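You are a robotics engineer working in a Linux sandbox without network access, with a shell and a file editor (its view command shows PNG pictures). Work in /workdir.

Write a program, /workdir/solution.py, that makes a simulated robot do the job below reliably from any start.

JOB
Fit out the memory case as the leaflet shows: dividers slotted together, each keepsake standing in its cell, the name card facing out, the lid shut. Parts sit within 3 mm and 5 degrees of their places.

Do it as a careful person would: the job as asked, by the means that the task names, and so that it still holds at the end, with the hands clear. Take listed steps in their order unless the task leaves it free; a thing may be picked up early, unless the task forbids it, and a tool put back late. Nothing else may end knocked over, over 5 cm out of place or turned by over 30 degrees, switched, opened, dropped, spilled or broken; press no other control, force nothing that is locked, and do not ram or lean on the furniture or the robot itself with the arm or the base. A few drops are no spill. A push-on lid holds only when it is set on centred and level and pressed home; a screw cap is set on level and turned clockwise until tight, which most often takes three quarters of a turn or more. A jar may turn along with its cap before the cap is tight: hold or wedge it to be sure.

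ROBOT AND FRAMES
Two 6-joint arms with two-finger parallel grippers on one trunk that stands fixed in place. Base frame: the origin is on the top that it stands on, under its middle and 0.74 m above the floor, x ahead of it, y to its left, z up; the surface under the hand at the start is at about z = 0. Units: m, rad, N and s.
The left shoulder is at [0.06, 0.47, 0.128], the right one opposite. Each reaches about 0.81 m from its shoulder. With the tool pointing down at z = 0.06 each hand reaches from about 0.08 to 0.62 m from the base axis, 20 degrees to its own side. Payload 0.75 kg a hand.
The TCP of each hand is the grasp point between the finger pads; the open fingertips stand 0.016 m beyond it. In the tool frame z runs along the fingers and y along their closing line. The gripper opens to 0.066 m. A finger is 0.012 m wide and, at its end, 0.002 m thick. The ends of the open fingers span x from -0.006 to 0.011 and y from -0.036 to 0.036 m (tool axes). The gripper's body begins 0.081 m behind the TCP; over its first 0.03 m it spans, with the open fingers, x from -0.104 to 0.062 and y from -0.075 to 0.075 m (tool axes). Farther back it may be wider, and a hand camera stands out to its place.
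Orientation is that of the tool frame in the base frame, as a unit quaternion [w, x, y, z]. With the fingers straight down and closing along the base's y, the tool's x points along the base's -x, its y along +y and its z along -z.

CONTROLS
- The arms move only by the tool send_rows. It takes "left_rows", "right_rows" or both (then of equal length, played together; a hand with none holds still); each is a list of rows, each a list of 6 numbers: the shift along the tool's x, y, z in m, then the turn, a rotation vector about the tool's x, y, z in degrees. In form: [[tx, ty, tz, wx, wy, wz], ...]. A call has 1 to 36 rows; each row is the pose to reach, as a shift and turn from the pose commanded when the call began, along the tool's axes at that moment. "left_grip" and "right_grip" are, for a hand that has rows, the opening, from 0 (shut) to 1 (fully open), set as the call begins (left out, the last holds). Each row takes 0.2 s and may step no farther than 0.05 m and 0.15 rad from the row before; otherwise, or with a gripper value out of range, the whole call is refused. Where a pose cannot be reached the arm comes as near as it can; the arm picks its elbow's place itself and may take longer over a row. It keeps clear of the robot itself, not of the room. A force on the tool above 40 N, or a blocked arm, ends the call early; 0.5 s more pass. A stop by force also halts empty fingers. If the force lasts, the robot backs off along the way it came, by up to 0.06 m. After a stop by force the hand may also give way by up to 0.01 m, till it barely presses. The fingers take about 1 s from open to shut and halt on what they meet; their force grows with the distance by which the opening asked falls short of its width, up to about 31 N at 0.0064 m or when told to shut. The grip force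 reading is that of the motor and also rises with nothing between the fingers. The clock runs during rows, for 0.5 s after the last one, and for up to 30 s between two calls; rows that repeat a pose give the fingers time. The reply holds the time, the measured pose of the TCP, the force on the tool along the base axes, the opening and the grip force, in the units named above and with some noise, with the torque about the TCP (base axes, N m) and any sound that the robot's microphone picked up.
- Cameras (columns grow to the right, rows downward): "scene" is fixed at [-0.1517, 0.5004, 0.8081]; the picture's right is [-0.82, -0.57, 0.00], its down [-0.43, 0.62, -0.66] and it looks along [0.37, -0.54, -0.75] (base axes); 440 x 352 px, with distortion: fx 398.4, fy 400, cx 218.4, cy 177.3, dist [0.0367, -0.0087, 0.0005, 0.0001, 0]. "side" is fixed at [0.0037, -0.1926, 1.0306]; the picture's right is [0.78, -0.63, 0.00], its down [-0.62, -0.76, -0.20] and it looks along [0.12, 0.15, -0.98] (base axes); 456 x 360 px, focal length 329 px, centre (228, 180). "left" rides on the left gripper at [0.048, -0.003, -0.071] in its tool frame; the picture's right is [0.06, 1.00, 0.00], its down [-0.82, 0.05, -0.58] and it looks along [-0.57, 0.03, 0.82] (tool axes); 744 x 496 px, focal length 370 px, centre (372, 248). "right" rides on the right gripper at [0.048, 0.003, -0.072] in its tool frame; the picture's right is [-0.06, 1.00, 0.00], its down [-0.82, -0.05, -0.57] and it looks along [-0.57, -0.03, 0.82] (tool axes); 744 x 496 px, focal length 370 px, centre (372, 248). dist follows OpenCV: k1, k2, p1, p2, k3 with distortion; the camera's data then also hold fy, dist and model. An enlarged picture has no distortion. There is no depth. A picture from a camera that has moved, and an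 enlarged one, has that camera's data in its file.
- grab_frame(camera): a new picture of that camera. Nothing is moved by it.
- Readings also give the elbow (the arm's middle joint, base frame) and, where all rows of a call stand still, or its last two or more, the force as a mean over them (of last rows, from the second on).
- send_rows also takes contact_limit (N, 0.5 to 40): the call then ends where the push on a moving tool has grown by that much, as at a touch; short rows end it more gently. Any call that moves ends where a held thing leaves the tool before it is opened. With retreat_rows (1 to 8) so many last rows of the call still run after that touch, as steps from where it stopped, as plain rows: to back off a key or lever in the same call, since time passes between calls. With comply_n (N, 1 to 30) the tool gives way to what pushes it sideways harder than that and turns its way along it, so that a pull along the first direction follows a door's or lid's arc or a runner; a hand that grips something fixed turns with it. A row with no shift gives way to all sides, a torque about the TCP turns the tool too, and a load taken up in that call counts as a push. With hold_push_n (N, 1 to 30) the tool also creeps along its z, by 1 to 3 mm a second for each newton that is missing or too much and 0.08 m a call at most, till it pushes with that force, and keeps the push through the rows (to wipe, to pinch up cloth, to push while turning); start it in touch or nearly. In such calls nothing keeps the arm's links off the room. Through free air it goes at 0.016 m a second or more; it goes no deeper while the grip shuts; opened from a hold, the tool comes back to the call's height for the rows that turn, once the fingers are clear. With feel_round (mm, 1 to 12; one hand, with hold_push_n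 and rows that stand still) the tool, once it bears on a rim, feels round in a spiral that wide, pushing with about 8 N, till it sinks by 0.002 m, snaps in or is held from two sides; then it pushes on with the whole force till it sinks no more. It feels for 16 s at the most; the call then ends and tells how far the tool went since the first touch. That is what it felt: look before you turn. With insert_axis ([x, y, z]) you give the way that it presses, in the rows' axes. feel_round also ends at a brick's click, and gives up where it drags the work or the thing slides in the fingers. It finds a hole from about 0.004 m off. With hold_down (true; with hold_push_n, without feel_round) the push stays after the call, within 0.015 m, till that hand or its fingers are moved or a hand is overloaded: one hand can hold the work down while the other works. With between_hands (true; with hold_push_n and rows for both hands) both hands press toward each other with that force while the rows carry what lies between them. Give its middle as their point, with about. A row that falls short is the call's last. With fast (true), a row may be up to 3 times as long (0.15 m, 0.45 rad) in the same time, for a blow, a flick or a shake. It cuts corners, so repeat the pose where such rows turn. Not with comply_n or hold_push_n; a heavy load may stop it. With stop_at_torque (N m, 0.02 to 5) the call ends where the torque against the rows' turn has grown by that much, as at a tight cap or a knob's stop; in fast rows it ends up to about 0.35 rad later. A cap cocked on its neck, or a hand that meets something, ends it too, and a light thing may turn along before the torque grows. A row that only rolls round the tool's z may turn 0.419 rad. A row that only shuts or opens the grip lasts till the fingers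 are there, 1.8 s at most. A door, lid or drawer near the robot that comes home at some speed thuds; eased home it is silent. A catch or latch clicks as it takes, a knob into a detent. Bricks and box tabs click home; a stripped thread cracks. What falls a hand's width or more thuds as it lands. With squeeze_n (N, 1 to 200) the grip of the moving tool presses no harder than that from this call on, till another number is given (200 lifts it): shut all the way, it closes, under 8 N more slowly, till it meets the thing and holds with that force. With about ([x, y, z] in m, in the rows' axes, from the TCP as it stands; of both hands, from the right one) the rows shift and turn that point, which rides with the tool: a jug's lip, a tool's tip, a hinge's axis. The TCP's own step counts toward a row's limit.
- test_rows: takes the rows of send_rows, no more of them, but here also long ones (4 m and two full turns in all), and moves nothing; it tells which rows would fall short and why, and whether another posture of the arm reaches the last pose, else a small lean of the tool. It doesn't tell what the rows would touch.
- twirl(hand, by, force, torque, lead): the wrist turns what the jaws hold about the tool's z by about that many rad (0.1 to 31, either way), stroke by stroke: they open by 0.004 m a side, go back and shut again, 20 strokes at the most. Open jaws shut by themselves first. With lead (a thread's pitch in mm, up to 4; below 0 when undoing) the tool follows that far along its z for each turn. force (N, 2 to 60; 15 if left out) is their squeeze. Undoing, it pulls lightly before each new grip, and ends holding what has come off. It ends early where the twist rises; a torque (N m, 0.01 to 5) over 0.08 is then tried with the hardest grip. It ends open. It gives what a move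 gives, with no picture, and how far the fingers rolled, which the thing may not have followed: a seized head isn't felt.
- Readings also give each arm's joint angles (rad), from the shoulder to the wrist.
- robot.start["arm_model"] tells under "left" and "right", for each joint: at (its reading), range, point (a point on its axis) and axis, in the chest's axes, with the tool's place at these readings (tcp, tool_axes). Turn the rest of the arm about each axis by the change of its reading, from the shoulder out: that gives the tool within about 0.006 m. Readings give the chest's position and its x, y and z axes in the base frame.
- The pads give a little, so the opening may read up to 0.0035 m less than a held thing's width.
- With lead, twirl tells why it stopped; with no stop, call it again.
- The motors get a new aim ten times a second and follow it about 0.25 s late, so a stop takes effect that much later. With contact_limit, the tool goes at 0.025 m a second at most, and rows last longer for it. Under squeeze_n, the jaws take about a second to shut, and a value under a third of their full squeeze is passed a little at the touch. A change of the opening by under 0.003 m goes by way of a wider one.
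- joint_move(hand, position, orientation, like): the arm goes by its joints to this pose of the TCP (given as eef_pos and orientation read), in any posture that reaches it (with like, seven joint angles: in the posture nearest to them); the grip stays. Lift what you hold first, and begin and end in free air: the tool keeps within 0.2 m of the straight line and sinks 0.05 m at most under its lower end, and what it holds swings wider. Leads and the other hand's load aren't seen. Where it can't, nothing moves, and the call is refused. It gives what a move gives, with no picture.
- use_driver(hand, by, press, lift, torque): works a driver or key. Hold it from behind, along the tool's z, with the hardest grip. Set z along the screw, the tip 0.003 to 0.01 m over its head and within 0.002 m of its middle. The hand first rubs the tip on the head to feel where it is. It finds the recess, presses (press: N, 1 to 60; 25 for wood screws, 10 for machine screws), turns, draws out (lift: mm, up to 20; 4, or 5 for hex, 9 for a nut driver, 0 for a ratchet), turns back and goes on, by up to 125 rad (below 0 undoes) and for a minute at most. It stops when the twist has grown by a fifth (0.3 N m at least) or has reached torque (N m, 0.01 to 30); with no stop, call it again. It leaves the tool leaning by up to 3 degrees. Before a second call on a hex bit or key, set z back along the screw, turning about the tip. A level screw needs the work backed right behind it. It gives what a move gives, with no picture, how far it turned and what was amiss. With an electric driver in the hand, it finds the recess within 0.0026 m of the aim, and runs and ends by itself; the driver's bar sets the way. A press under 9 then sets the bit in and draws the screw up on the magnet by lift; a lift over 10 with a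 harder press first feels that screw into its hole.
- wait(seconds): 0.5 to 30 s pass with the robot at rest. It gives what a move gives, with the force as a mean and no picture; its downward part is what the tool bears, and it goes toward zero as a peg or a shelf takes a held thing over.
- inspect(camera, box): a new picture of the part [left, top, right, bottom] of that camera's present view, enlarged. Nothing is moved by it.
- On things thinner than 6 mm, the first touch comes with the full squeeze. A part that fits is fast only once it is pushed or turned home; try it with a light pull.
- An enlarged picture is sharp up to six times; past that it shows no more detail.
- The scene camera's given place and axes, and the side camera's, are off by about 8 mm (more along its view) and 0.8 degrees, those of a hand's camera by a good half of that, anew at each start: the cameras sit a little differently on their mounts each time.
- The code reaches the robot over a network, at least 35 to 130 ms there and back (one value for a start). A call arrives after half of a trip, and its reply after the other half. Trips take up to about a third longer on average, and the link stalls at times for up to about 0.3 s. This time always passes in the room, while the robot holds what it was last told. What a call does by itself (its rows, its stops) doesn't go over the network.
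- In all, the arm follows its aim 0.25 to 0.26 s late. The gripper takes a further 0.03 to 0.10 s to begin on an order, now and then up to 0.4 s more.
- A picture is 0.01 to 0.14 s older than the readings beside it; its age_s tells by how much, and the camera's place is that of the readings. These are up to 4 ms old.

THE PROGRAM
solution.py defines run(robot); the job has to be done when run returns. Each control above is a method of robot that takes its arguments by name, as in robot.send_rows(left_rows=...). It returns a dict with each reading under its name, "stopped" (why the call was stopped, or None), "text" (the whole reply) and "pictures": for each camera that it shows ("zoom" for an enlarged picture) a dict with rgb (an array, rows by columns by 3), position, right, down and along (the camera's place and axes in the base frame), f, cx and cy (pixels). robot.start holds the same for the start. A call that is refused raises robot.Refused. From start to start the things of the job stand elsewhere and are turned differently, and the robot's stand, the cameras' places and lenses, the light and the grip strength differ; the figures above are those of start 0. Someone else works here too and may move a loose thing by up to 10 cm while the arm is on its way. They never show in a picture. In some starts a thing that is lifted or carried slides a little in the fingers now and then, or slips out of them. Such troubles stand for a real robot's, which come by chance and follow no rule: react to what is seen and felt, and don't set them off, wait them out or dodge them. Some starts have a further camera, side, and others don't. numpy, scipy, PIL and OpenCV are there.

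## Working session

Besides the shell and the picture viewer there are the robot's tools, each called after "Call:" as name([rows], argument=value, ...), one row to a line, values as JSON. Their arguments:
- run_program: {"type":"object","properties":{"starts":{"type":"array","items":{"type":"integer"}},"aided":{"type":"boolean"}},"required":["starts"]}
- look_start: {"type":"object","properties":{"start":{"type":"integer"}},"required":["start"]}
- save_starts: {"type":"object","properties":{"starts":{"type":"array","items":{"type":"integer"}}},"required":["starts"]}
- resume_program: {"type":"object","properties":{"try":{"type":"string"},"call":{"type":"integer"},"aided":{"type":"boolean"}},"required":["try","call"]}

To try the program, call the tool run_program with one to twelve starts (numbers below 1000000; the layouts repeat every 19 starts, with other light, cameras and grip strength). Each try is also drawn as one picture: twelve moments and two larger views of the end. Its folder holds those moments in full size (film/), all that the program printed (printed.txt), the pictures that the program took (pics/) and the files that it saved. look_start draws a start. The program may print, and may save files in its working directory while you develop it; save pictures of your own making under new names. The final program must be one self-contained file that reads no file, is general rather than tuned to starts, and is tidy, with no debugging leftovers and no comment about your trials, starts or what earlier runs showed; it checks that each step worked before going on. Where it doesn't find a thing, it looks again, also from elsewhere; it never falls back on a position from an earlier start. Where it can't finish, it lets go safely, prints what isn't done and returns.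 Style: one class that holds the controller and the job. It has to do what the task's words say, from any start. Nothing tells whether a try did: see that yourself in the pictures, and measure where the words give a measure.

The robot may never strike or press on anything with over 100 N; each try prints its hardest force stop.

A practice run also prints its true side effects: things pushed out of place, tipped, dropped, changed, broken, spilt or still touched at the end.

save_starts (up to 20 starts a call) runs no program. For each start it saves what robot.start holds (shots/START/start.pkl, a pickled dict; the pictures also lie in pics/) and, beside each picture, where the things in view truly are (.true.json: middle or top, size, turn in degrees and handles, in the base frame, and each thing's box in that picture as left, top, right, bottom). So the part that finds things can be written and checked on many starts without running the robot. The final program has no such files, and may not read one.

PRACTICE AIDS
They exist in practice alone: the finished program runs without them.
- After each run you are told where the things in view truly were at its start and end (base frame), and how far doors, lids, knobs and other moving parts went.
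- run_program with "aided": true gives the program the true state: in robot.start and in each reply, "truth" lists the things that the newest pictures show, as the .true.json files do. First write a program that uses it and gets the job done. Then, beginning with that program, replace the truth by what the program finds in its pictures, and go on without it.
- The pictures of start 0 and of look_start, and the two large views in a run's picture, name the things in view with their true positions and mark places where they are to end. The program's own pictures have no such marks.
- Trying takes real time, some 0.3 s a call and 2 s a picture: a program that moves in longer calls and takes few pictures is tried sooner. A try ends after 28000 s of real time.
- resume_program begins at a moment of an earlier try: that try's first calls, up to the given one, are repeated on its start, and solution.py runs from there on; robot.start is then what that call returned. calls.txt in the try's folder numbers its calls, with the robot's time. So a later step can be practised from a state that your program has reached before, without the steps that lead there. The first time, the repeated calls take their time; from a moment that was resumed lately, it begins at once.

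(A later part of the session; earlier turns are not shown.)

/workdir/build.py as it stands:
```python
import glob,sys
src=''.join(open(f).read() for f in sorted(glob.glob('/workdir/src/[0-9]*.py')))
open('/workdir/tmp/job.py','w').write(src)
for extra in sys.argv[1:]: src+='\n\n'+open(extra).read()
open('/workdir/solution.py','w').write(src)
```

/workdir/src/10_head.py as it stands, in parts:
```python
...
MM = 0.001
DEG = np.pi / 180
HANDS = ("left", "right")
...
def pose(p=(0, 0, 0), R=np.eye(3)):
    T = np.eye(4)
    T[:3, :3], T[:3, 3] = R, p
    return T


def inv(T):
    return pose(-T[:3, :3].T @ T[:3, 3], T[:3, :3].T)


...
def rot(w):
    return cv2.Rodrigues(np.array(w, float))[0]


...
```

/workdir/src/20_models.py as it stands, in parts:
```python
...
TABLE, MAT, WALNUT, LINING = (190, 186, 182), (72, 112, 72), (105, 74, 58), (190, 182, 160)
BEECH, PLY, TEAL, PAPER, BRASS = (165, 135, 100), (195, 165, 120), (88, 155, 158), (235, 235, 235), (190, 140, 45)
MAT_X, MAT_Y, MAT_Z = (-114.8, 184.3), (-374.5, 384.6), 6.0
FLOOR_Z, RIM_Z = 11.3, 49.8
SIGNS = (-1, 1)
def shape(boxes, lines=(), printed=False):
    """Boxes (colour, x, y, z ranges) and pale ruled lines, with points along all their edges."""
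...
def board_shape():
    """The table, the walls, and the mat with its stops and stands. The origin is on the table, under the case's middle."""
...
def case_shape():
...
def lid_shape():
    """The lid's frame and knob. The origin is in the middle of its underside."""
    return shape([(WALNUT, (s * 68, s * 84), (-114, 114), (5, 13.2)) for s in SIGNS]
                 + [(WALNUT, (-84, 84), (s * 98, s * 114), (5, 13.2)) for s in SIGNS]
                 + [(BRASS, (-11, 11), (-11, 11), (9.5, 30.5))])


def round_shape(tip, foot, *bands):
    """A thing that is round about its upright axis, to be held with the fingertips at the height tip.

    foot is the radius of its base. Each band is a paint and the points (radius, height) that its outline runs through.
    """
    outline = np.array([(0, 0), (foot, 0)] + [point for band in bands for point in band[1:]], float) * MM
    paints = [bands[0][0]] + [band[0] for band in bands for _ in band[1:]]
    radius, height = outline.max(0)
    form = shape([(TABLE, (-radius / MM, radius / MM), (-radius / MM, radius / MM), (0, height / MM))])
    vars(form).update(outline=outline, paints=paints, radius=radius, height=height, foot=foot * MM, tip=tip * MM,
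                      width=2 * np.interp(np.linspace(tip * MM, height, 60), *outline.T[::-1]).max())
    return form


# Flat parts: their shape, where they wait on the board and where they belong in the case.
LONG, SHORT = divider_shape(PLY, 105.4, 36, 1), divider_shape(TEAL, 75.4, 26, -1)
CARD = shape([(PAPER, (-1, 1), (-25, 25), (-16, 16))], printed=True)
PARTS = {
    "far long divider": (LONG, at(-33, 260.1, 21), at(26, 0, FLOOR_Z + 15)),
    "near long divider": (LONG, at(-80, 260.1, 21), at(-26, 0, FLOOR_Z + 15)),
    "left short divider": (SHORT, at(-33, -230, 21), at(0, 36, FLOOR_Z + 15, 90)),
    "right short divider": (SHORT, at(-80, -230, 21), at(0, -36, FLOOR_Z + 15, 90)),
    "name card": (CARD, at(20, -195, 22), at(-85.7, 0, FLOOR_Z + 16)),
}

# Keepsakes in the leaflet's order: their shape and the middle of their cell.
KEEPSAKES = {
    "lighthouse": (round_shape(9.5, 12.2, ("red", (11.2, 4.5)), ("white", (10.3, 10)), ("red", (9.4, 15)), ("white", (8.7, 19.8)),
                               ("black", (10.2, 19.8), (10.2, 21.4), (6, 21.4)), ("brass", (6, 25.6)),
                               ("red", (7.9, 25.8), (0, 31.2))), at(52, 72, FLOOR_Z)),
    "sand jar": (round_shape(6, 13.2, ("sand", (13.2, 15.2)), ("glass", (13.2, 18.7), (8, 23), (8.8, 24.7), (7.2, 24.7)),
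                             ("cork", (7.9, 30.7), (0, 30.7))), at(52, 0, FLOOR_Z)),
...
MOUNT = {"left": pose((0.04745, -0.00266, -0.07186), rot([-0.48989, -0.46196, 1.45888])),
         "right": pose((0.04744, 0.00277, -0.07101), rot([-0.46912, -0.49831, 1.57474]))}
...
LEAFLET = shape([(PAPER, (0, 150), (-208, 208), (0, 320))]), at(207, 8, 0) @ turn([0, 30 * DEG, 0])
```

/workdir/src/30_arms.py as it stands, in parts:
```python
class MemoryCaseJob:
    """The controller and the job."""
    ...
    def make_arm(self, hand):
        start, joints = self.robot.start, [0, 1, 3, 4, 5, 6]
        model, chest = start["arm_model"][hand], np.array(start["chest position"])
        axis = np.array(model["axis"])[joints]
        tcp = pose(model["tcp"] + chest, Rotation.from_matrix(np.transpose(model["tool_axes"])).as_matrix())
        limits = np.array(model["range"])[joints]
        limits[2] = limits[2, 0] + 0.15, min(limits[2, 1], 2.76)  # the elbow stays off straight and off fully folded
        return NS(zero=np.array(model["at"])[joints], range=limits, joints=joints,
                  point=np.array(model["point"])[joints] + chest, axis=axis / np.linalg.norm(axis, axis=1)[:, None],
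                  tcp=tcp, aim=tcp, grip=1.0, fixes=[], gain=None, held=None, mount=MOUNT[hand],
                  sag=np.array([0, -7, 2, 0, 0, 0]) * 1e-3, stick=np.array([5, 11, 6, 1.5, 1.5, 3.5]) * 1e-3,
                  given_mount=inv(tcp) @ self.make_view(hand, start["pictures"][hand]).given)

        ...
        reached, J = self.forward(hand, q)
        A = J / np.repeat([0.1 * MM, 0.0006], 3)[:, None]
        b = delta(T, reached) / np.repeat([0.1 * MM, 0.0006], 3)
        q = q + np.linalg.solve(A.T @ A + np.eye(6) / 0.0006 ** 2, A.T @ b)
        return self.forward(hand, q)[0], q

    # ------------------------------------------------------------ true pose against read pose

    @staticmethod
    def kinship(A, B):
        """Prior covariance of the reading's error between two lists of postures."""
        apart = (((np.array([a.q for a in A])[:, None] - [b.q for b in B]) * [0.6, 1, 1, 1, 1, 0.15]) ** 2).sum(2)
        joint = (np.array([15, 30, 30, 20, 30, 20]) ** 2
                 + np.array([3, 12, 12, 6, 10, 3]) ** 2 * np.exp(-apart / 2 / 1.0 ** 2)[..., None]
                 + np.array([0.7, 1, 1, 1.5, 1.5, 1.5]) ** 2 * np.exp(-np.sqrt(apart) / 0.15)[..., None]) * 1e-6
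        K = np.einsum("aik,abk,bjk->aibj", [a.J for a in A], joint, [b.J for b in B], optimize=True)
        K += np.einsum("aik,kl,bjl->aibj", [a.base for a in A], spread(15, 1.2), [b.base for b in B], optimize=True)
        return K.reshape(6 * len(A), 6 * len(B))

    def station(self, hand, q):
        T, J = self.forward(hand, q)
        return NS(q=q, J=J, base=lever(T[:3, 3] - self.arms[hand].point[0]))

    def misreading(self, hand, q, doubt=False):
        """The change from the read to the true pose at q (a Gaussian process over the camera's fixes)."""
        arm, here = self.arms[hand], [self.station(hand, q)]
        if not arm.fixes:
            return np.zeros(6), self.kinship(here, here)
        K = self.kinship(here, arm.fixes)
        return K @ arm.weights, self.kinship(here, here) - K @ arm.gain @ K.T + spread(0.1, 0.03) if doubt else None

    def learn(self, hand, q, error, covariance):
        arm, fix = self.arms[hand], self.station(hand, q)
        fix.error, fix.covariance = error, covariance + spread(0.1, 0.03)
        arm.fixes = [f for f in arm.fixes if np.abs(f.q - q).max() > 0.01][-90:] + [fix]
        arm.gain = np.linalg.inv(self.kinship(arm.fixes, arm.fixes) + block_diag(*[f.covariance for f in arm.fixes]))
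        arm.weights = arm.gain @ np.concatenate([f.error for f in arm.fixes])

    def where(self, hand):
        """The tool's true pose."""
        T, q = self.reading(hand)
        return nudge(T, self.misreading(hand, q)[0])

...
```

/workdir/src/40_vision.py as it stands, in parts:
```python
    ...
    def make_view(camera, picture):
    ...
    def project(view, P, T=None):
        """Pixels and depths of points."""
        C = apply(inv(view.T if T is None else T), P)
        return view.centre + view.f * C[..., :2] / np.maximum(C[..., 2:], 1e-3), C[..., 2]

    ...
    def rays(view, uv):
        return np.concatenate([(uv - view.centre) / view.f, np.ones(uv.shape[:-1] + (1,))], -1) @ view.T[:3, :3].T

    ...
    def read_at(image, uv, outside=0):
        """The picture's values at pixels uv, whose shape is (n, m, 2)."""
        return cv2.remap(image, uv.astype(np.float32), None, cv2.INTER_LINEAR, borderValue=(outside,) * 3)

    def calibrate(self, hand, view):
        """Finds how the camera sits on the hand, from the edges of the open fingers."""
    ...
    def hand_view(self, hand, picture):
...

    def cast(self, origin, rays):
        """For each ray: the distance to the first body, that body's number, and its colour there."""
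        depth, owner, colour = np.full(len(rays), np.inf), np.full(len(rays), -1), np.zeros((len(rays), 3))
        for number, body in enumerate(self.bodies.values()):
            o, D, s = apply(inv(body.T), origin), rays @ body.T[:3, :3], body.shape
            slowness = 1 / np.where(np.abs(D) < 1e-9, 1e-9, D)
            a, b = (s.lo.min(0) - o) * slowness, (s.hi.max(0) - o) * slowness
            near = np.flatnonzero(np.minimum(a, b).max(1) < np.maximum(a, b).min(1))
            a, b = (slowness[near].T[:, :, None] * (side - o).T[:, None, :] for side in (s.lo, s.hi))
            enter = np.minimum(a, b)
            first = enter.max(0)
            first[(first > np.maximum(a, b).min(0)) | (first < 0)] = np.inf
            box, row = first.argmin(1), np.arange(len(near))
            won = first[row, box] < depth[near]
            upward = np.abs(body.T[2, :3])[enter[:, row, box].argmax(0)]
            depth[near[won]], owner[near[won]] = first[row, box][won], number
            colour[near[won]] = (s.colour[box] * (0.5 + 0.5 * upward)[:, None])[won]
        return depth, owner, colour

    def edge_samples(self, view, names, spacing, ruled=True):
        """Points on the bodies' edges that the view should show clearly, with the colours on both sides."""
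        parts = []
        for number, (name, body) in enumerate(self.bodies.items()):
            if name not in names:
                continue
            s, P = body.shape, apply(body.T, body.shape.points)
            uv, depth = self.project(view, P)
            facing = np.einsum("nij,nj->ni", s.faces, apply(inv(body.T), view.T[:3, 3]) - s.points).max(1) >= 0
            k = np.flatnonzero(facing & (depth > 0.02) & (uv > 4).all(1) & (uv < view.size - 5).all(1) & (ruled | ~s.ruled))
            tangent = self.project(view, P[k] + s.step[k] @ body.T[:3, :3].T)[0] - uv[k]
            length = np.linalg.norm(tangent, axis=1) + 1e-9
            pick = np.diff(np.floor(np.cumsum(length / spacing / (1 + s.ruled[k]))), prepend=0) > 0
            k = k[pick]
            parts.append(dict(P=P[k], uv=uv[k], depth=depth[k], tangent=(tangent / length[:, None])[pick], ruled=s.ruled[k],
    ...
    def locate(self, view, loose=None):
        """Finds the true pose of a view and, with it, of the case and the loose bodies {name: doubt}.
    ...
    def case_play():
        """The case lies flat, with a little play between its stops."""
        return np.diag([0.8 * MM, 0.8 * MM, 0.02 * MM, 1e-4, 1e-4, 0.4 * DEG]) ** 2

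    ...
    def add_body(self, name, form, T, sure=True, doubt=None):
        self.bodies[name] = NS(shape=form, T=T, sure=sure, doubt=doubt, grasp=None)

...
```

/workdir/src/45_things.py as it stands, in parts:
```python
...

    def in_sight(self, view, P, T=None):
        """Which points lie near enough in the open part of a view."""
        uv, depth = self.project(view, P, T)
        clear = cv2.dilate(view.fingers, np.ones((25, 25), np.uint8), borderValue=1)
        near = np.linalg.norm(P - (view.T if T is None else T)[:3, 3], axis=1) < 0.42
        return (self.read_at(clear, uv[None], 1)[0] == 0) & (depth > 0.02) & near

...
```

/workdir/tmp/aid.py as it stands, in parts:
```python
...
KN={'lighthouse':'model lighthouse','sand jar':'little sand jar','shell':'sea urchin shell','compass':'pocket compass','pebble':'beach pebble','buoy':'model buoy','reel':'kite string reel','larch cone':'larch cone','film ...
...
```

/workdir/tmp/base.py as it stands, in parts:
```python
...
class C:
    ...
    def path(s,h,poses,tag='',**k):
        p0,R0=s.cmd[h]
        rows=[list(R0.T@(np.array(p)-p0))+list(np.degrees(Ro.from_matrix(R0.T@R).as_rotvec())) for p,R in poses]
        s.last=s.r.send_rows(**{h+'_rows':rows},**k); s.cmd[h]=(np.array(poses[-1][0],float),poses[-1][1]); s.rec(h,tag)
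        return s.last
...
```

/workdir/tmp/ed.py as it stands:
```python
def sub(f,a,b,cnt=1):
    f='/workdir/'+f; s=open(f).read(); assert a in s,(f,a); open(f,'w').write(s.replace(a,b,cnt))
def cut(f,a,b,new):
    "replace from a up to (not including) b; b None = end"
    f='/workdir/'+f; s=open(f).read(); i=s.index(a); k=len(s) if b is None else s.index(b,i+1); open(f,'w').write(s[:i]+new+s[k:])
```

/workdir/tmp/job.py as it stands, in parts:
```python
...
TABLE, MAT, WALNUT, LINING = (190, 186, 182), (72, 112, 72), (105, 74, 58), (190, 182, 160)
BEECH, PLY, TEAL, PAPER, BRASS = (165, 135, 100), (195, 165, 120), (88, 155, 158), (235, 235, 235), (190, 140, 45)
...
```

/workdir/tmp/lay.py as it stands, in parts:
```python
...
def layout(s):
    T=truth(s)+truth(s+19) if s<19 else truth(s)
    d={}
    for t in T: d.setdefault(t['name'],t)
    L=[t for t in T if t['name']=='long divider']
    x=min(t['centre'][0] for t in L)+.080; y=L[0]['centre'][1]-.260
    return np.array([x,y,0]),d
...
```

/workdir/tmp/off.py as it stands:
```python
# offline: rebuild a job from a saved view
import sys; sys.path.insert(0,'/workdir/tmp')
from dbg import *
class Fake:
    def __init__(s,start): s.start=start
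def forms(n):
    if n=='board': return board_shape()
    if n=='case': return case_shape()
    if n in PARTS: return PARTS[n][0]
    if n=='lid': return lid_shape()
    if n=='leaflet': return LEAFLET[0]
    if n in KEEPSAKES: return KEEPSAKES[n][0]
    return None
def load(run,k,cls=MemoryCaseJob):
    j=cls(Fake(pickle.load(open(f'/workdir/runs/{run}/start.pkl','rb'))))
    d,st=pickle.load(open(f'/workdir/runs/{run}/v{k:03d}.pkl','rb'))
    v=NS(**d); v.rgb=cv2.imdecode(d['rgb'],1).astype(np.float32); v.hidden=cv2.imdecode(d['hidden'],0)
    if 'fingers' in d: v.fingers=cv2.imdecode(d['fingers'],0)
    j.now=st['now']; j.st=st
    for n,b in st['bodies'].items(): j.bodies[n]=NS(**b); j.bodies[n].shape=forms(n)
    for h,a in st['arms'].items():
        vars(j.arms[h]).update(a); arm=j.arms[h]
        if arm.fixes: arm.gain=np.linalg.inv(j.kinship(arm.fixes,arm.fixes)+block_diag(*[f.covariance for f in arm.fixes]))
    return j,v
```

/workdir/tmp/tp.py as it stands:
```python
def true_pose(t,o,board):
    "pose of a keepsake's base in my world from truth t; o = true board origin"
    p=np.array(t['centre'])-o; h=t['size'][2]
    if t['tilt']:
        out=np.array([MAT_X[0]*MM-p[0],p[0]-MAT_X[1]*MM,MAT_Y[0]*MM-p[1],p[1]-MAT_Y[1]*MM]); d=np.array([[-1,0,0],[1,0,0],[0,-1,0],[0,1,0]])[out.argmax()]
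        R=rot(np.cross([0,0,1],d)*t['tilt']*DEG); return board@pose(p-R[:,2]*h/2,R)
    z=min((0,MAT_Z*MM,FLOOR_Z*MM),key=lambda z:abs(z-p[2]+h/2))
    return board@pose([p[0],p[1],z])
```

View /workdir/tmp/a.png

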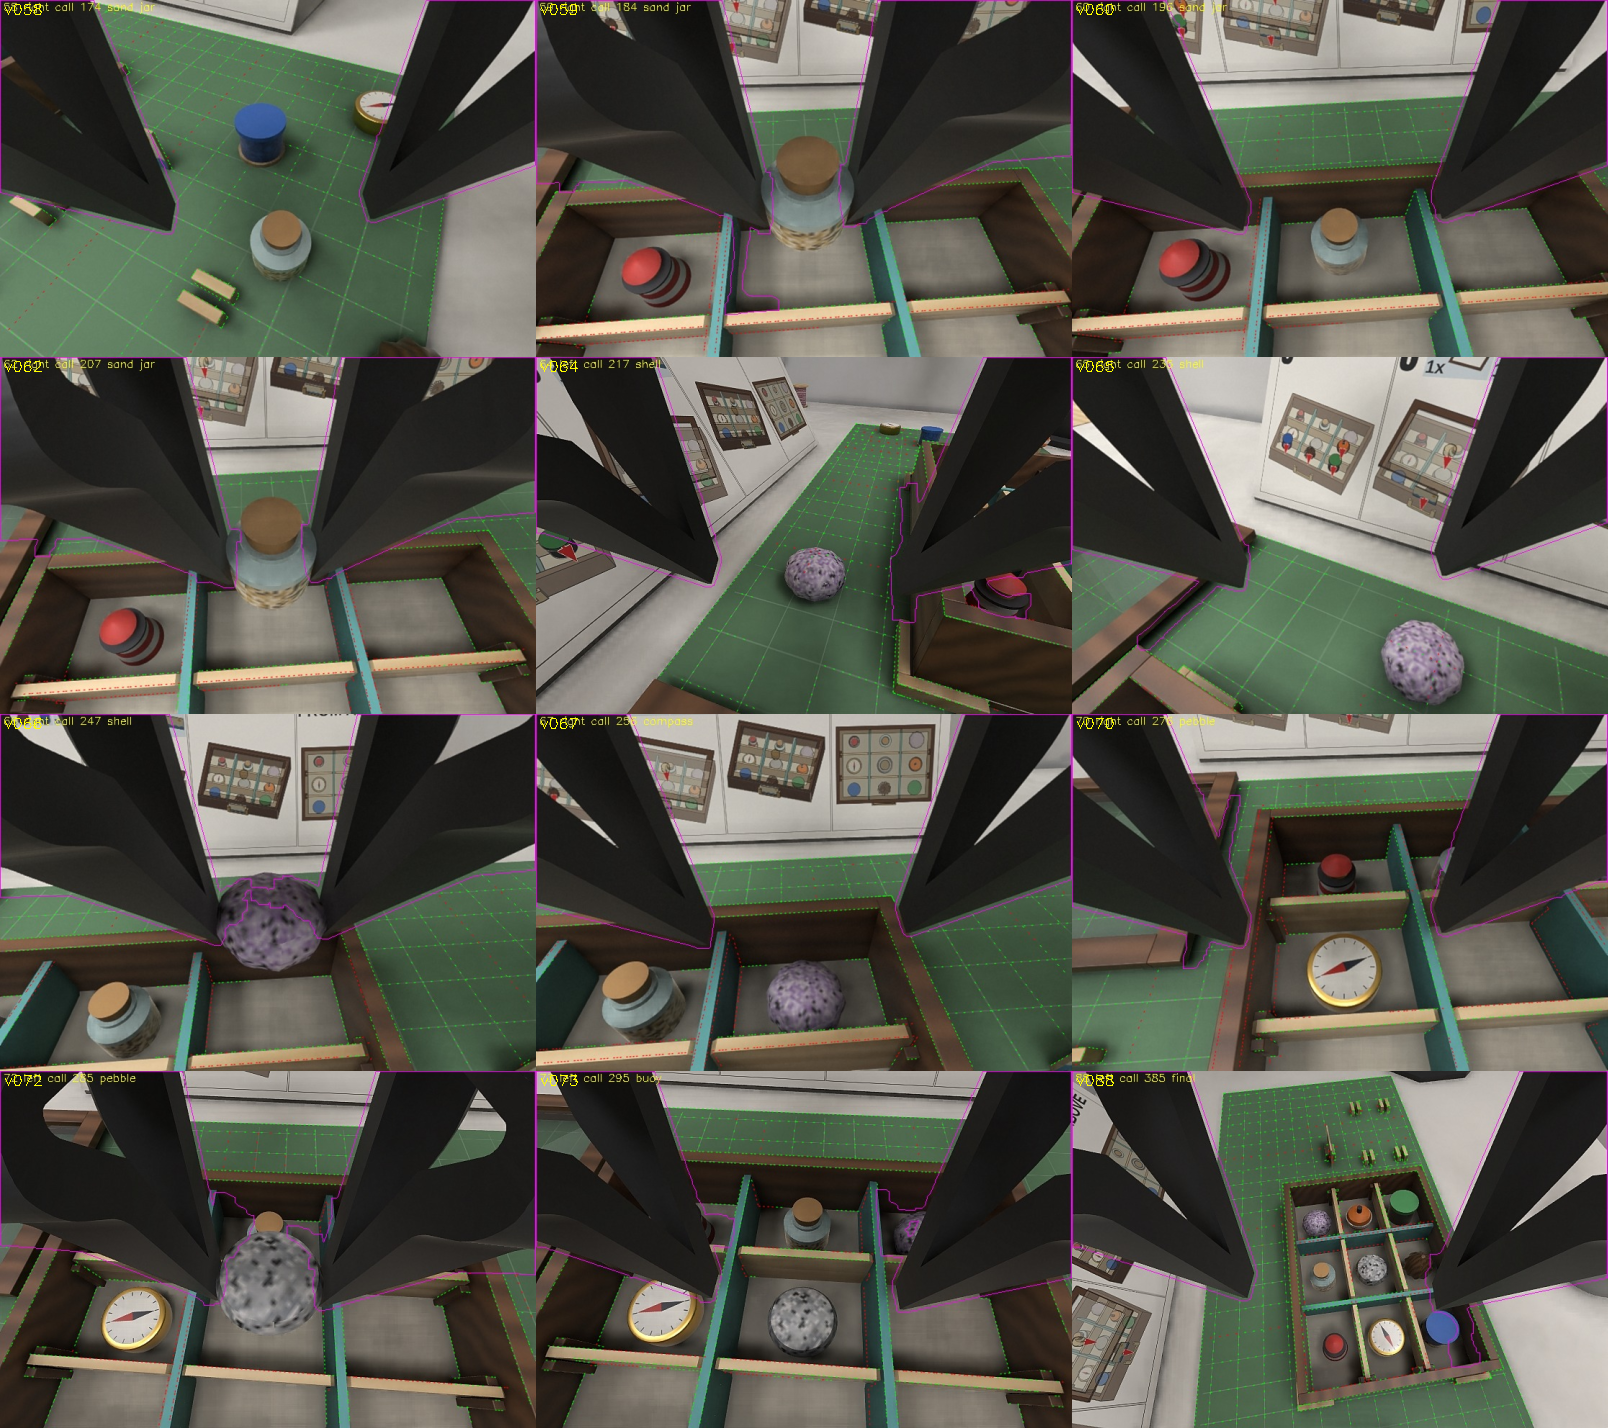

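```bash
cd /workdir; cat > tmp/tr.py <<'E'
import pickle,sys
sys.path.insert(0,'/workdir/tmp')
from off import *
run,key,a0,a1=sys.argv[1],sys.argv[2],int(sys.argv[3]),int(sys.argv[4])
f,log=pickle.load(open(f'/workdir/runs/{run}/log.pkl','rb'))
for n,k,a,r in log:
    if a0<=n<=a1:
        h='left' if 'left_rows' in a else 'right'
        t=[t for t in r.get('truth',[]) if key in t['name']]
        print(n,k[:4],h[0],len(a.get(h+'_rows',[])),r.get('time'),r.get(h+'_eef_pos'),r.get(h+'_opening'),r.get(h+'_ft_force'),[(x['centre'],x['tilt'],x['yaw']) for x in t],r.get('stopped') or '')
E
python3 tmp/tr.py 014_start0 jar 174 196; python3 tmp/tr.py 014_start6 lighth 166 191;  python3 tmp/tr.py 014_start0 reel 318 337
```

```text
174 grab r 0 None None None None [([0.265, -0.319, 0.022], 0, 72.0)] 
175 send r 1 250.9 [0.2678, -0.3196, 0.0571] 0.0389 [-0.1, 1.4, 1.9] [([0.265, -0.319, 0.022], 0, 72.0)] 
176 send r 1 251.7 [0.2706, -0.3195, 0.0574] 0.0389 [-3.3, -5.2, 0.4] [([0.265, -0.319, 0.022], 0, 72.0)] 
177 send r 4 253.1 [0.2684, -0.3193, 0.0268] 0.0389 [1.2, 0.9, 2.8] [([0.265, -0.319, 0.022], 0, 72.0)] 
178 send r 1 253.8 [0.2706, -0.3195, 0.0264] 0.0389 [-3.5, -3.9, 0.0] [([0.265, -0.319, 0.022], 0, 72.0)] 
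179 send r 1 254.6 [0.2719, -0.3167, 0.0314] 0.0389 [1.6, 0.0, -4.5] [([0.265, -0.319, 0.022], 0, 72.0)] 
180 send r 1 255.4 [0.2702, -0.3194, 0.0264] 0.0389 [-1.4, -2.2, 0.4] [([0.265, -0.319, 0.022], 0, 72.0)] 
181 send r 1 257.0 [0.2699, -0.3194, 0.0251] 0.026 [0.2, -0.1, 2.4] [([0.265, -0.319, 0.022], 0, 72.0)] 
182 send r 3 258.2 [0.2711, -0.3186, 0.0411] 0.026 [0.2, -1.4, -4.6] [([0.266, -0.319, 0.038], 1, 72.0)] 
183 send r 13 261.4 [0.3232, -0.019, 0.0907] 0.026 [-5.5, -10.2, -1.8] [([0.317, -0.017, 0.087], 1, 42.0)] 
184 grab r 0 None None None None [([0.317, -0.016, 0.087], 1, 42.0)] 
185 send r 3 263.3 [0.3231, -0.0181, 0.0648] 0.026 [0.6, 0.4, 2.7] [([0.317, -0.016, 0.061], 1, 42.0)] 
186 send r 1 264.1 [0.3224, -0.0178, 0.0656] 0.026 [7.2, 10.6, -0.2] [([0.316, -0.016, 0.062], 1, 42.0)] 
187 send r 5 265.7 [0.3221, -0.0184, 0.0317] 0.026 [0.7, 1.1, 2.6] [([0.316, -0.016, 0.028], 1, 42.0)] 
188 send r 1 266.5 [0.3206, -0.0189, 0.0301] 0.026 [3.9, 5.4, -3.3] [([0.315, -0.016, 0.027], 0, 42.0)] 
189 send r 1 267.3 [0.3221, -0.018, 0.0327] 0.026 [3.4, 4.2, -3.0] [([0.316, -0.016, 0.029], 1, 43.0)] 
190 send r 1 268.1 [0.3214, -0.0173, 0.0328] 0.026 [-1.5, -0.8, 0.9] [([0.315, -0.015, 0.029], 1, 43.0)] 
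191 send r 1 268.8 [0.3204, -0.0179, 0.0307] 0.026 [-3.3, -4.4, 0.4] [([0.314, -0.016, 0.027], 0, 43.0)] 
192 send r 1 269.6 [0.3221, -0.017, 0.0334] 0.026 [6.1, 11.2, -1.6] [([0.316, -0.015, 0.03], 1, 42.0)] 
193 send r 1 271.0 [0.3227, -0.0162, 0.0336] 0.0389 [2.3, 5.9, 0.6] [([0.323, -0.013, 0.027], 0, 43.0)] 
194 send r 6 272.8 [0.321, -0.0178, 0.0838] 0.0389 [0.4, 0.5, -5.2] [([0.323, -0.013, 0.027], 0, 43.0)] 
195 send r 1 274.4 [0.3215, -0.0169, 0.0839] 0.066 [2.2, 4.4, 0.9] [([0.323, -0.013, 0.027], 0, 43.0)] 
196 grab r 0 None None None None [([0.323, -0.013, 0.027], 0, 43.0)] 
166 send r 6 244.7 [0.4199, -0.0724, 0.0848] 0.0324 [0.0, 0.0, -5.1] [([0.411, -0.065, 0.022], 0, -155.0)] 
167 send r 1 245.9 [0.4197, -0.0718, 0.0864] 0.0659 [-0.1, 0.7, -4.8] [([0.411, -0.065, 0.022], 0, -155.0)] 
168 grab r 0 None None None None [([0.411, -0.065, 0.022], 0, -155.0)] 
169 send r 24 252.5 [0.4106, -0.0582, 0.0784] 0.0659 [0.9, 0.9, 2.4] [([0.411, -0.065, 0.022], 0, -155.0)] 
170 grab r 0 None None None None [([0.411, -0.065, 0.022], 0, -155.0)] 
171 send r 1 253.7 [0.4103, -0.0597, 0.062] 0.0338 [0.5, 0.7, 2.5] [([0.411, -0.065, 0.022], 0, -155.0)] 
172 send r 3 254.9 [0.411, -0.0596, 0.0325] 0.0338 [0.9, 0.8, 2.0] [([0.411, -0.065, 0.022], 0, -155.0)] 
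173 send r 1 256.5 [0.4099, -0.0603, 0.0298] 0.0216 [-3.0, -3.4, 3.4] [([0.411, -0.065, 0.021], 0, -156.0)] 
174 send r 3 257.7 [0.4093, -0.0602, 0.0403] 0.0216 [1.3, 0.5, -4.0] [([0.411, -0.065, 0.032], 0, -156.0)] 
175 send r 27 263.9 [0.309, 0.0591, 0.0974] 0.0216 [-7.4, -14.8, -2.8] [([0.315, 0.056, 0.087], 2, -21.0)] 
176 grab r 0 None None None None [([0.315, 0.056, 0.088], 2, -21.0)] 
177 send r 3 265.9 [0.3113, 0.0611, 0.0699] 0.0216 [8.1, 17.0, 0.8] [([0.317, 0.058, 0.06], 2, -21.0)] 
178 send r 1 266.7 [0.311, 0.0609, 0.0699] 0.0216 [7.8, 18.3, -0.1] [([0.317, 0.058, 0.06], 2, -21.0)] 
179 send r 1 267.5 [0.311, 0.0599, 0.0721] 0.0216 [8.3, 17.6, 1.6] [([0.317, 0.057, 0.062], 2, -21.0)] 
180 send r 5 269.1 [0.3112, 0.0602, 0.0367] 0.0216 [3.4, 5.6, 4.7] [([0.317, 0.057, 0.027], 2, -21.0)] 
181 send r 1 270.2 [0.3111, 0.0599, 0.0397] 0.0216 [-4.4, -8.6, -1.9] [([0.317, 0.057, 0.03], 2, -21.0)] 
182 send r 1 271.0 [0.3106, 0.0602, 0.037] 0.0216 [4.1, 8.6, 6.1] [([0.316, 0.057, 0.027], 3, -21.0)] 
183 send r 1 271.8 [0.3116, 0.0599, 0.0401] 0.0216 [-5.4, -10.7, -0.9] [([0.317, 0.057, 0.03], 2, -21.0)] 
184 send r 1 272.6 [0.3115, 0.0594, 0.0368] 0.0216 [2.4, 5.5, 4.8] [([0.318, 0.056, 0.027], 2, -21.0)] 
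185 send r 1 273.4 [0.3118, 0.0594, 0.0398] 0.0216 [-6.0, -10.3, -1.7] [([0.318, 0.056, 0.03], 2, -21.0)] 
186 send r 1 274.4 [0.3121, 0.0599, 0.0402] 0.0324 [-2.5, -4.4, -1.9] [([0.318, 0.058, 0.027], 0, -22.0)] 
187 send r 6 276.2 [0.312, 0.0604, 0.0882] 0.0324 [-8.0, -15.3, -2.1] [([0.318, 0.058, 0.027], 0, -22.0)] 
188 send r 1 277.4 [0.3125, 0.061, 0.0882] 0.0655 [-0.2, 1.3, 0.7] [([0.318, 0.058, 0.027], 0, -22.0)] 
189 grab r 0 None None None None [([0.318, 0.058, 0.027], 0, -22.0)] 
190 send l 1 280.2 [0.291, 0.4433, 0.2004] 0.0659 [-0.2, -0.2, -0.1] [([0.318, 0.058, 0.027], 0, -22.0)] 
191 send r 1 281.2 [0.3125, 0.0609, 0.0877] 0.0454 [-3.9, -5.8, 0.2] [([0.318, 0.058, 0.027], 0, -22.0)] 
318 send r 8 447.9 [0.3277, -0.278, 0.0764] 0.0656 [0.7, 2.4, 2.8] [([0.324, -0.279, 0.019], 0, 2.0)] 
319 grab r 0 None None None None [([0.324, -0.279, 0.019], 0, 2.0)] 
320 send r 1 449.6 [0.3292, -0.2789, 0.0583] 0.0436 [1.6, 0.9, 1.6] [([0.324, -0.279, 0.019], 0, 2.0)] 
321 send r 3 450.7 [0.3289, -0.2789, 0.0278] 0.0436 [0.9, -0.1, 3.8] [([0.324, -0.279, 0.019], 0, 2.0)] 
322 send r 1 451.8 [0.3284, -0.2777, 0.0297] 0.0436 [0.4, -0.3, -4.1] [([0.324, -0.279, 0.019], 0, 2.0)] 
323 send r 1 452.5 [0.3287, -0.2777, 0.0286] 0.0436 [-1.8, -0.2, 1.6] [([0.324, -0.279, 0.019], 0, 2.0)] 
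324 send r 1 453.3 [0.3284, -0.2796, 0.0293] 0.0436 [1.5, 1.5, -3.8] [([0.324, -0.279, 0.019], 0, 2.0)] 
325 send r 1 454.9 [0.3298, -0.279, 0.0315] 0.0264 [3.7, 3.0, -0.3] [([0.324, -0.279, 0.019], 0, 2.0)] 
326 send r 3 456.1 [0.3301, -0.2788, 0.0454] 0.0264 [-0.4, -0.8, -4.0] [([0.325, -0.279, 0.033], 0, 2.0)] 
327 send r 15 459.7 [0.2216, 0.0562, 0.0939] 0.0264 [-3.8, -14.6, -2.8] [([0.214, 0.056, 0.081], 1, 2.0)] 
328 grab r 0 None None None None [([0.215, 0.056, 0.081], 1, 2.0)] 
329 send r 3 461.4 [0.2203, 0.0567, 0.0734] 0.0264 [0.9, 4.6, 3.1] [([0.213, 0.057, 0.061], 0, 2.0)] 
330 send r 5 463.0 [0.2202, 0.057, 0.0376] 0.0264 [-0.2, 1.0, 3.9] [([0.213, 0.057, 0.025], 0, 2.0)] 
331 send r 1 463.8 [0.2204, 0.0567, 0.0366] 0.0264 [3.7, 14.2, 0.8] [([0.213, 0.057, 0.024], 0, 2.0)] 
332 send r 1 464.6 [0.22, 0.0567, 0.0366] 0.0264 [2.9, 12.7, -0.2] [([0.213, 0.057, 0.024], 0, 2.0)] 
333 send r 1 465.4 [0.2195, 0.0568, 0.0369] 0.0264 [3.2, 8.5, -2.5] [([0.213, 0.057, 0.024], 0, 2.0)] 
334 send r 1 466.4 [0.2203, 0.0564, 0.0368] 0.0264 [3.8, 14.7, -0.3] [([0.213, 0.056, 0.024], 0, 2.0)] 
335 send r 1 467.3 [0.2198, 0.0561, 0.0368] 0.0264 [3.3, 9.9, -1.8] [([0.213, 0.056, 0.024], 0, 2.0)] 
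336 send r 1 473.3 [0.2201, 0.0545, 0.0377] 0.0361 [-1.4, -5.0, 0.5] [([0.214, 0.057, 0.024], 0, 3.0)] 
337 send r 6 475.1 [0.2215, 0.0557, 0.0865] 0.0425 [-0.3, 0.0, -4.5] [([0.213, 0.057, 0.024], 0, 3.0)] 
```

```bash
cd /workdir
python3 - <<'E'
import sys; sys.path.insert(0,'tmp')
from ed import *
cut('src/20_models.py','def round_shape','# Flat parts','''def round_shape(tip, foot, *bands):
    """A thing that is round about its upright axis, to be held with the fingertips at the height tip.

    foot is the radius of its base. Each band is a paint and the points (radius, height) that its outline runs through.
    """
    outline = np.array([(0, 0), (foot, 0)] + [point for band in bands for point in band[1:]], float) * MM
    paints = [list(PAINTS).index(band[0]) for band in bands for _ in band[1:]]
    radius, height = outline.max(0)
    form = shape([(TABLE, (-radius / MM, radius / MM), (-radius / MM, radius / MM), (0, height / MM))])
    vars(form).update(outline=outline, radius=radius, height=height, foot=foot * MM, tip=tip * MM,
                      width=2 * np.interp(np.linspace(tip * MM, height, 60), *outline.T[::-1]).max())
    form.fine, form.rough = (skin(outline, paints[:1] + paints, spacing * MM) for spacing in (1.1, 4))
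    return form


def skin(outline, paints, spacing):
    """Points spread over a round surface, with their paints and their normals, whose length is their area."""
    points, normals, kinds = [], [], []
    for a, b, paint in zip(outline, outline[1:], paints):
        rings = int(np.linalg.norm(b - a) / spacing) + 1
        for r, z in a + np.outer(np.arange(rings) + 0.5, b - a) / rings:
            count = int(2 * np.pi * r / spacing) + 3
            out = np.exp(1j * (np.arange(count) * 2 * np.pi / count + len(points)))
            (dr, dz), arc = (b - a) / rings, 2 * np.pi * r / count
            points.append(np.c_[r * out.real, r * out.imag, np.full(count, z)])
            normals.append(np.c_[dz * out.real, dz * out.imag, np.full(count, -dr)] * arc)
            kinds += [paint] * count
    return NS(points=np.vstack(points), normals=np.vstack(normals), paint=np.array(kinds))


''')
sub('src/20_models.py','MAT_X, MAT_Y, MAT_Z =','''# The keepsakes' paints: mean and spread of log brightness, log red to green, log blue to green and log roughness.
PAINTS = {
'''+''.join(f'    "{p}": ((0, 0, 0, 0), (1, 1, 1, 1)),\n' for p in 'red white black brass sand glass cork lilac granite orange navy blue brown green'.split())+'''}
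MAT_X, MAT_Y, MAT_Z =''')
sub('src/40_vision.py','''    def cast(self, origin, rays):''','''    def cast(self, origin, rays, ignore=()):''')
sub('src/40_vision.py','''        for number, body in enumerate(self.bodies.values()):
''','''        for number, (name, body) in enumerate(self.bodies.items()):
            if name in ignore:
                continue
''')
s=open('src/45_things.py').read()
head,rest=s.split('    def in_sight',1)
open('src/45_things.py','w').write(head+'''    @staticmethod
    def tones(rgb):
        """Log brightness, log red to green and log blue to green."""
        r, g, b = np.moveaxis(np.log(rgb + 8), -1, 0)
        return np.stack([np.log((rgb.mean(-1) + 8) / 200), r - g, b - g], -1).astype(np.float32)

    def patch(self, view, ignore, around=None):
        """The view, or its part round a point, at about a pixel and a half to the millimetre, with what the model expects there."""
        corner, size, scale = np.zeros(2), view.size, 0.7
        if around is not None:
            uv, depth = self.project(view, around)
            scale, size = min(1.6 / MM * depth / view.f, 1), np.full(2, 0.1 * view.f / max(depth, 0.05))
            corner = uv - size / 2
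        uv = corner + np.stack(np.meshgrid(*[np.arange(int(n * scale)) / scale for n in size]), -1)
        part = NS(T=view.T, f=view.f * scale, centre=(view.centre - corner) * scale)
        tones = self.tones(self.read_at(cv2.GaussianBlur(view.rgb, (0, 0), 0.45 / scale), uv)) - self.arms[view.camera].tint
        detail = np.abs(tones[..., 0] - cv2.GaussianBlur(tones[..., 0], (0, 0), 1.6))
        part.tones = np.dstack([tones, np.log(cv2.medianBlur(cv2.medianBlur(detail, 5), 5) + 0.01)])
        depth, _, colour = self.cast(view.T[:3, 3], self.rays(view, uv).reshape(-1, 3), ignore)
        part.expected = self.tones(colour).reshape(tones.shape)
        part.depth = np.where(self.read_at(view.fingers, uv, 1) == 0, depth.reshape(uv.shape[:2]), 0).astype(np.float32)
        return part

'''+'    def in_sight'+rest)
sub('src/30_arms.py','held=None, mount=MOUNT[hand],','held=None, mount=MOUNT[hand], tint=np.zeros(3),')
E
python3 build.py
cat > tmp/ds.py <<'E'
# dataset of located views with true keepsake poses -> tmp/ds_*.pkl
import sys; sys.path.insert(0,'/workdir/tmp')
from off import *; from lay import layout,KN
exec(open('/workdir/tmp/tp.py').read())
import os
def pack(j,v,truth,tag):
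    v.rgb=v.rgb.astype(np.uint8); v.samples=None
    return dict(tag=tag,view=v,bodies={n:b.T for n,b in j.bodies.items()},truth=truth)
def from_shot(s):
    j=MemoryCaseJob(Fake(pickle.load(open(f'/workdir/shots/{s}/start.pkl','rb')))); o,d=layout(s%19); B=pose(o)
    j.add_body('board',board_shape(),B); j.add_body('case',case_shape(),B,doubt=j.case_play()); j.add_body('leaflet',LEAFLET[0],B@LEAFLET[1],sure=False)
    for n,(f,st,seat) in PARTS.items(): j.add_body(n,f,B@st)
    t=d['glazed lid']; j.add_body('lid',lid_shape(),pose([*t['centre'][:2],.006],rot([0,0,(t['yaw']+90)*DEG])),sure=False)
    out=[]
    for h in HANDS:
        pic=j.robot.start['pictures'][h]; j.calibrate(h,j.make_view(h,pic)); v=j.hand_view(h,pic)
        if j.locate(v) is not None: out.append(pack(j,v,{k:true_pose(d[n],o,B) for n,k in KN.items()},(f's{s}',h,0)))
    return out
def from_run(run):
    out=[]; s=int(run.split('start')[1]); o,d=layout(s%19)
    for f in sorted(glob.glob(f'/workdir/runs/{run}/v*.pkl')):
        k=int(f[-7:-4]); j,v=load(run,k)
        if 'board' not in j.bodies or v.f>400 or v.call==0 or j.st.get('stage') in PARTS and k%4: continue
        for n in PARTS:
            if np.linalg.norm(j.bodies[n].T[:2,3]-j.bodies['case'].T[:2,3])<.06: j.bodies[n].sure=False
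        if j.locate(v) is None: continue
        held=[a.held for a in j.arms.values()]
        tr={k_:true_pose(j.st['truth'][n],o,j.bodies['board'].T) for n,k_ in KN.items() if n in j.st['fresh'] and k_ not in held}
        v.held={n:v.T@inv(j.arms[v.camera].mount)@j.bodies[n].grasp for n in held if n in KEEPSAKES and j.arms[v.camera].held==n}
        out.append(pack(j,v,tr,(run,v.camera,k)))
    return out
def unpack(e):
    j=MemoryCaseJob(Fake(START)); v=NS(**vars(e['view'])); v.rgb=v.rgb.astype(np.float32)
    for n,T in e['bodies'].items():
        if n not in KEEPSAKES: j.add_body(n,FORMS[n],T)
    for n,T in e['truth'].items(): j.add_body(n,KEEPSAKES[n][0],T,sure=False)
    return j,v
START=pickle.load(open('/workdir/shots/0/start.pkl','rb')); FORMS={n:forms(n) for n in ['board','case','lid','leaflet',*PARTS]}
def dataset(): return [e for f in sorted(glob.glob('/workdir/tmp/ds_*.pkl')) for e in pickle.load(open(f,'rb'))]
if __name__=='__main__':
    for a in sys.argv[1:]:
        D=sum([from_shot(s) for s in range(38)],[]) if a=='shots' else from_run(a)
        print(a,len(D)); pickle.dump(D,open(f'/workdir/tmp/ds_{a}.pkl','wb'))
E
export OMP_NUM_THREADS=1 OPENBLAS_NUM_THREADS=1; time (python3 tmp/ds.py shots & python3 tmp/ds.py 014_start0 014_start6; wait)
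```

```text
014_start0 56
014_start6 26
shots 75
real	0m32.717s
user	0m58.914s
sys	0m1.677s
```

```bash
cd /workdir; cat > tmp/t12.py <<'E'
from ds import *
D=dataset(); C=dict(TABLE=TABLE,MAT=MAT,WALNUT=WALNUT,LINING=LINING,PLY=PLY,TEAL=TEAL,BEECH=BEECH)
res={}; tint={}
for e in D[::1]:
    j,v=unpack(e); p=j.patch(v,[]); ok=cv2.erode(((p.depth>0)&(p.depth<.45)).astype(np.uint8),np.ones((5,5)))>0
    ok&=cv2.resize(v.hidden,ok.shape[::-1])==0
    r={}
    for n,c in C.items():
        for side in (1,.5):
            m=cv2.erode((ok&(np.abs(p.expected-j.tones(np.array(c)*side)).max(2)<.01)).astype(np.uint8),np.ones((3,3)))>0
            if m.sum()>300:
                d=np.c_[p.tones[m][:,:3]-p.expected[m],p.tones[m][:,3]]; r[n,side]=np.percentile(d,[5,50,95],axis=0)
    if ('MAT',1) in r:
        tint.setdefault(e['tag'][:2],[]).append(r['MAT',1][1,:3])
        for k,x in r.items(): res.setdefault(k,[]).append(x-np.r_[r['MAT',1][1,:3],0])
for k,x in res.items():
    x=np.array(x); print(k,len(x),'med',np.median(x[:,1],0).round(2),'sd',x[:,1].std(0).round(2),'5%',np.median(x[:,0]-x[:,1],0).round(2),'95%',np.median(x[:,2]-x[:,1],0).round(2))
T=np.array([np.median(t,0) for t in tint.values()]); print('tint',T.mean(0),T.std(0),T.min(0),T.max(0))
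for k,t in tint.items():
    if len(t)>3: print(k,np.median(t,0),np.std(t,0))
E
cd tmp; time python3 t12.py
```

```text
Traceback (most recent call last):
  File "/workdir/tmp/t12.py", line 5, in <module>
    j,v=unpack(e); p=j.patch(v,[]); ok=cv2.erode(((p.depth>0)&(p.depth<.45)).astype(np.uint8),np.ones((5,5)))>0
                     ~~~~~~~^^^^^^
  File "/workdir/tmp/job.py", line 929, in patch
    part.tones = np.dstack([tones, np.log(cv2.medianBlur(cv2.medianBlur(detail, 5), 5) + 0.01)])
                                                         ~~~~~~~~~~~~~~^^^^^^^^^^^
cv2.error: OpenCV(4.12.0) /io/opencv/modules/imgproc/src/median_blur.simd.hpp:887: error: (-210:Unsupported format or combination of formats)  in function 'medianBlur'


real	0m1.046s
user	0m0.764s
sys	0m0.371s
```

```bash
cd /workdir; sed -i 's/tint=np.zeros(3),/tint=np.zeros(3, np.float32),/' src/30_arms.py; python3 build.py; cd tmp; time python3 t12.py
```

```text
('TABLE', 1) 146 med [-0.16 -0.15 -0.17 -4.32] sd [0.2  0.02 0.03 0.33] 5% [-0.53 -0.02 -0.05 -0.11] 95% [0.13 0.02 0.02 1.59]
('TABLE', 0.5) 132 med [ 0.36 -0.16 -0.19 -4.17] sd [0.48 0.08 0.09 0.8 ] 5% [-0.74 -0.19 -0.21 -0.16] 95% [0.23 0.07 0.05 1.2 ]
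('MAT', 1) 152 med [ 0.    0.    0.   -4.07] sd [0.   0.   0.   0.13] 5% [-0.26 -0.02 -0.02 -0.26] 95% [0.14 0.04 0.04 0.77]
('WALNUT', 1) 140 med [ 0.04 -0.24 -0.11 -3.59] sd [0.09 0.04 0.04 0.34] 5% [-0.2  -0.06 -0.06 -0.44] 95% [0.15 0.05 0.06 1.16]
('WALNUT', 0.5) 139 med [ 0.08 -0.25 -0.18 -3.29] sd [0.27 0.04 0.06 0.31] 5% [-0.39 -0.09 -0.07 -0.41] 95% [0.3  0.06 0.07 1.15]
('LINING', 1) 130 med [-0.21 -0.15 -0.12 -4.26] sd [0.23 0.02 0.02 0.13] 5% [-0.41 -0.01 -0.01 -0.13] 95% [0.14 0.01 0.01 0.78]
('PLY', 1) 53 med [ 0.06 -0.19 -0.08 -3.22] sd [0.16 0.03 0.04 0.85] 5% [-0.37 -0.02 -0.05 -0.62] 95% [0.1  0.03 0.03 1.27]
('PLY', 0.5) 48 med [-0.17 -0.16 -0.13 -3.65] sd [0.31 0.05 0.07 0.45] 5% [-0.33 -0.05 -0.05 -0.43] 95% [0.24 0.05 0.04 1.16]
('BEECH', 1) 30 med [-0.08 -0.21 -0.11 -2.82] sd [0.15 0.02 0.03 0.46] 5% [-0.25 -0.02 -0.05 -0.82] 95% [0.16 0.03 0.03 0.82]
('TEAL', 1) 40 med [-0.02 -0.05 -0.18 -3.15] sd [0.21 0.08 0.03 0.78] 5% [-0.5  -0.02 -0.03 -0.65] 95% [0.08 0.09 0.01 1.04]
('TEAL', 0.5) 40 med [-0.4  -0.02 -0.24 -3.81] sd [0.31 0.1  0.03 0.56] 5% [-0.31 -0.06 -0.04 -0.31] 95% [0.29 0.09 0.03 1.63]
('MAT', 0.5) 4 med [-0.15  0.38  0.03 -1.92] sd [0.09 0.14 0.03 0.13] 5% [-0.29 -0.12 -0.05 -0.17] 95% [0.23 0.04 0.03 0.19]
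('BEECH', 0.5) 11 med [-0.11 -0.23 -0.22 -3.16] sd [0.14 0.02 0.03 0.26] 5% [-0.3  -0.04 -0.05 -0.63] 95% [0.16 0.04 0.06 0.96]
tint [-0.059  0.164  0.148] [0.122 0.039 0.038] [-0.396  0.065  0.058] [0.212 0.282 0.266]
('014_start0', 'left') [-0.031  0.159  0.15 ] [0.063 0.02  0.024]
('014_start0', 'right') [0.068 0.149 0.15 ] [0.102 0.019 0.024]
('014_start6', 'left') [-0.178  0.143  0.145] [0.067 0.009 0.014]
('014_start6', 'right') [-0.022  0.164  0.133] [0.112 0.005 0.006]
real	3m53.370s
user	4m47.647s
sys	0m34.807s
```

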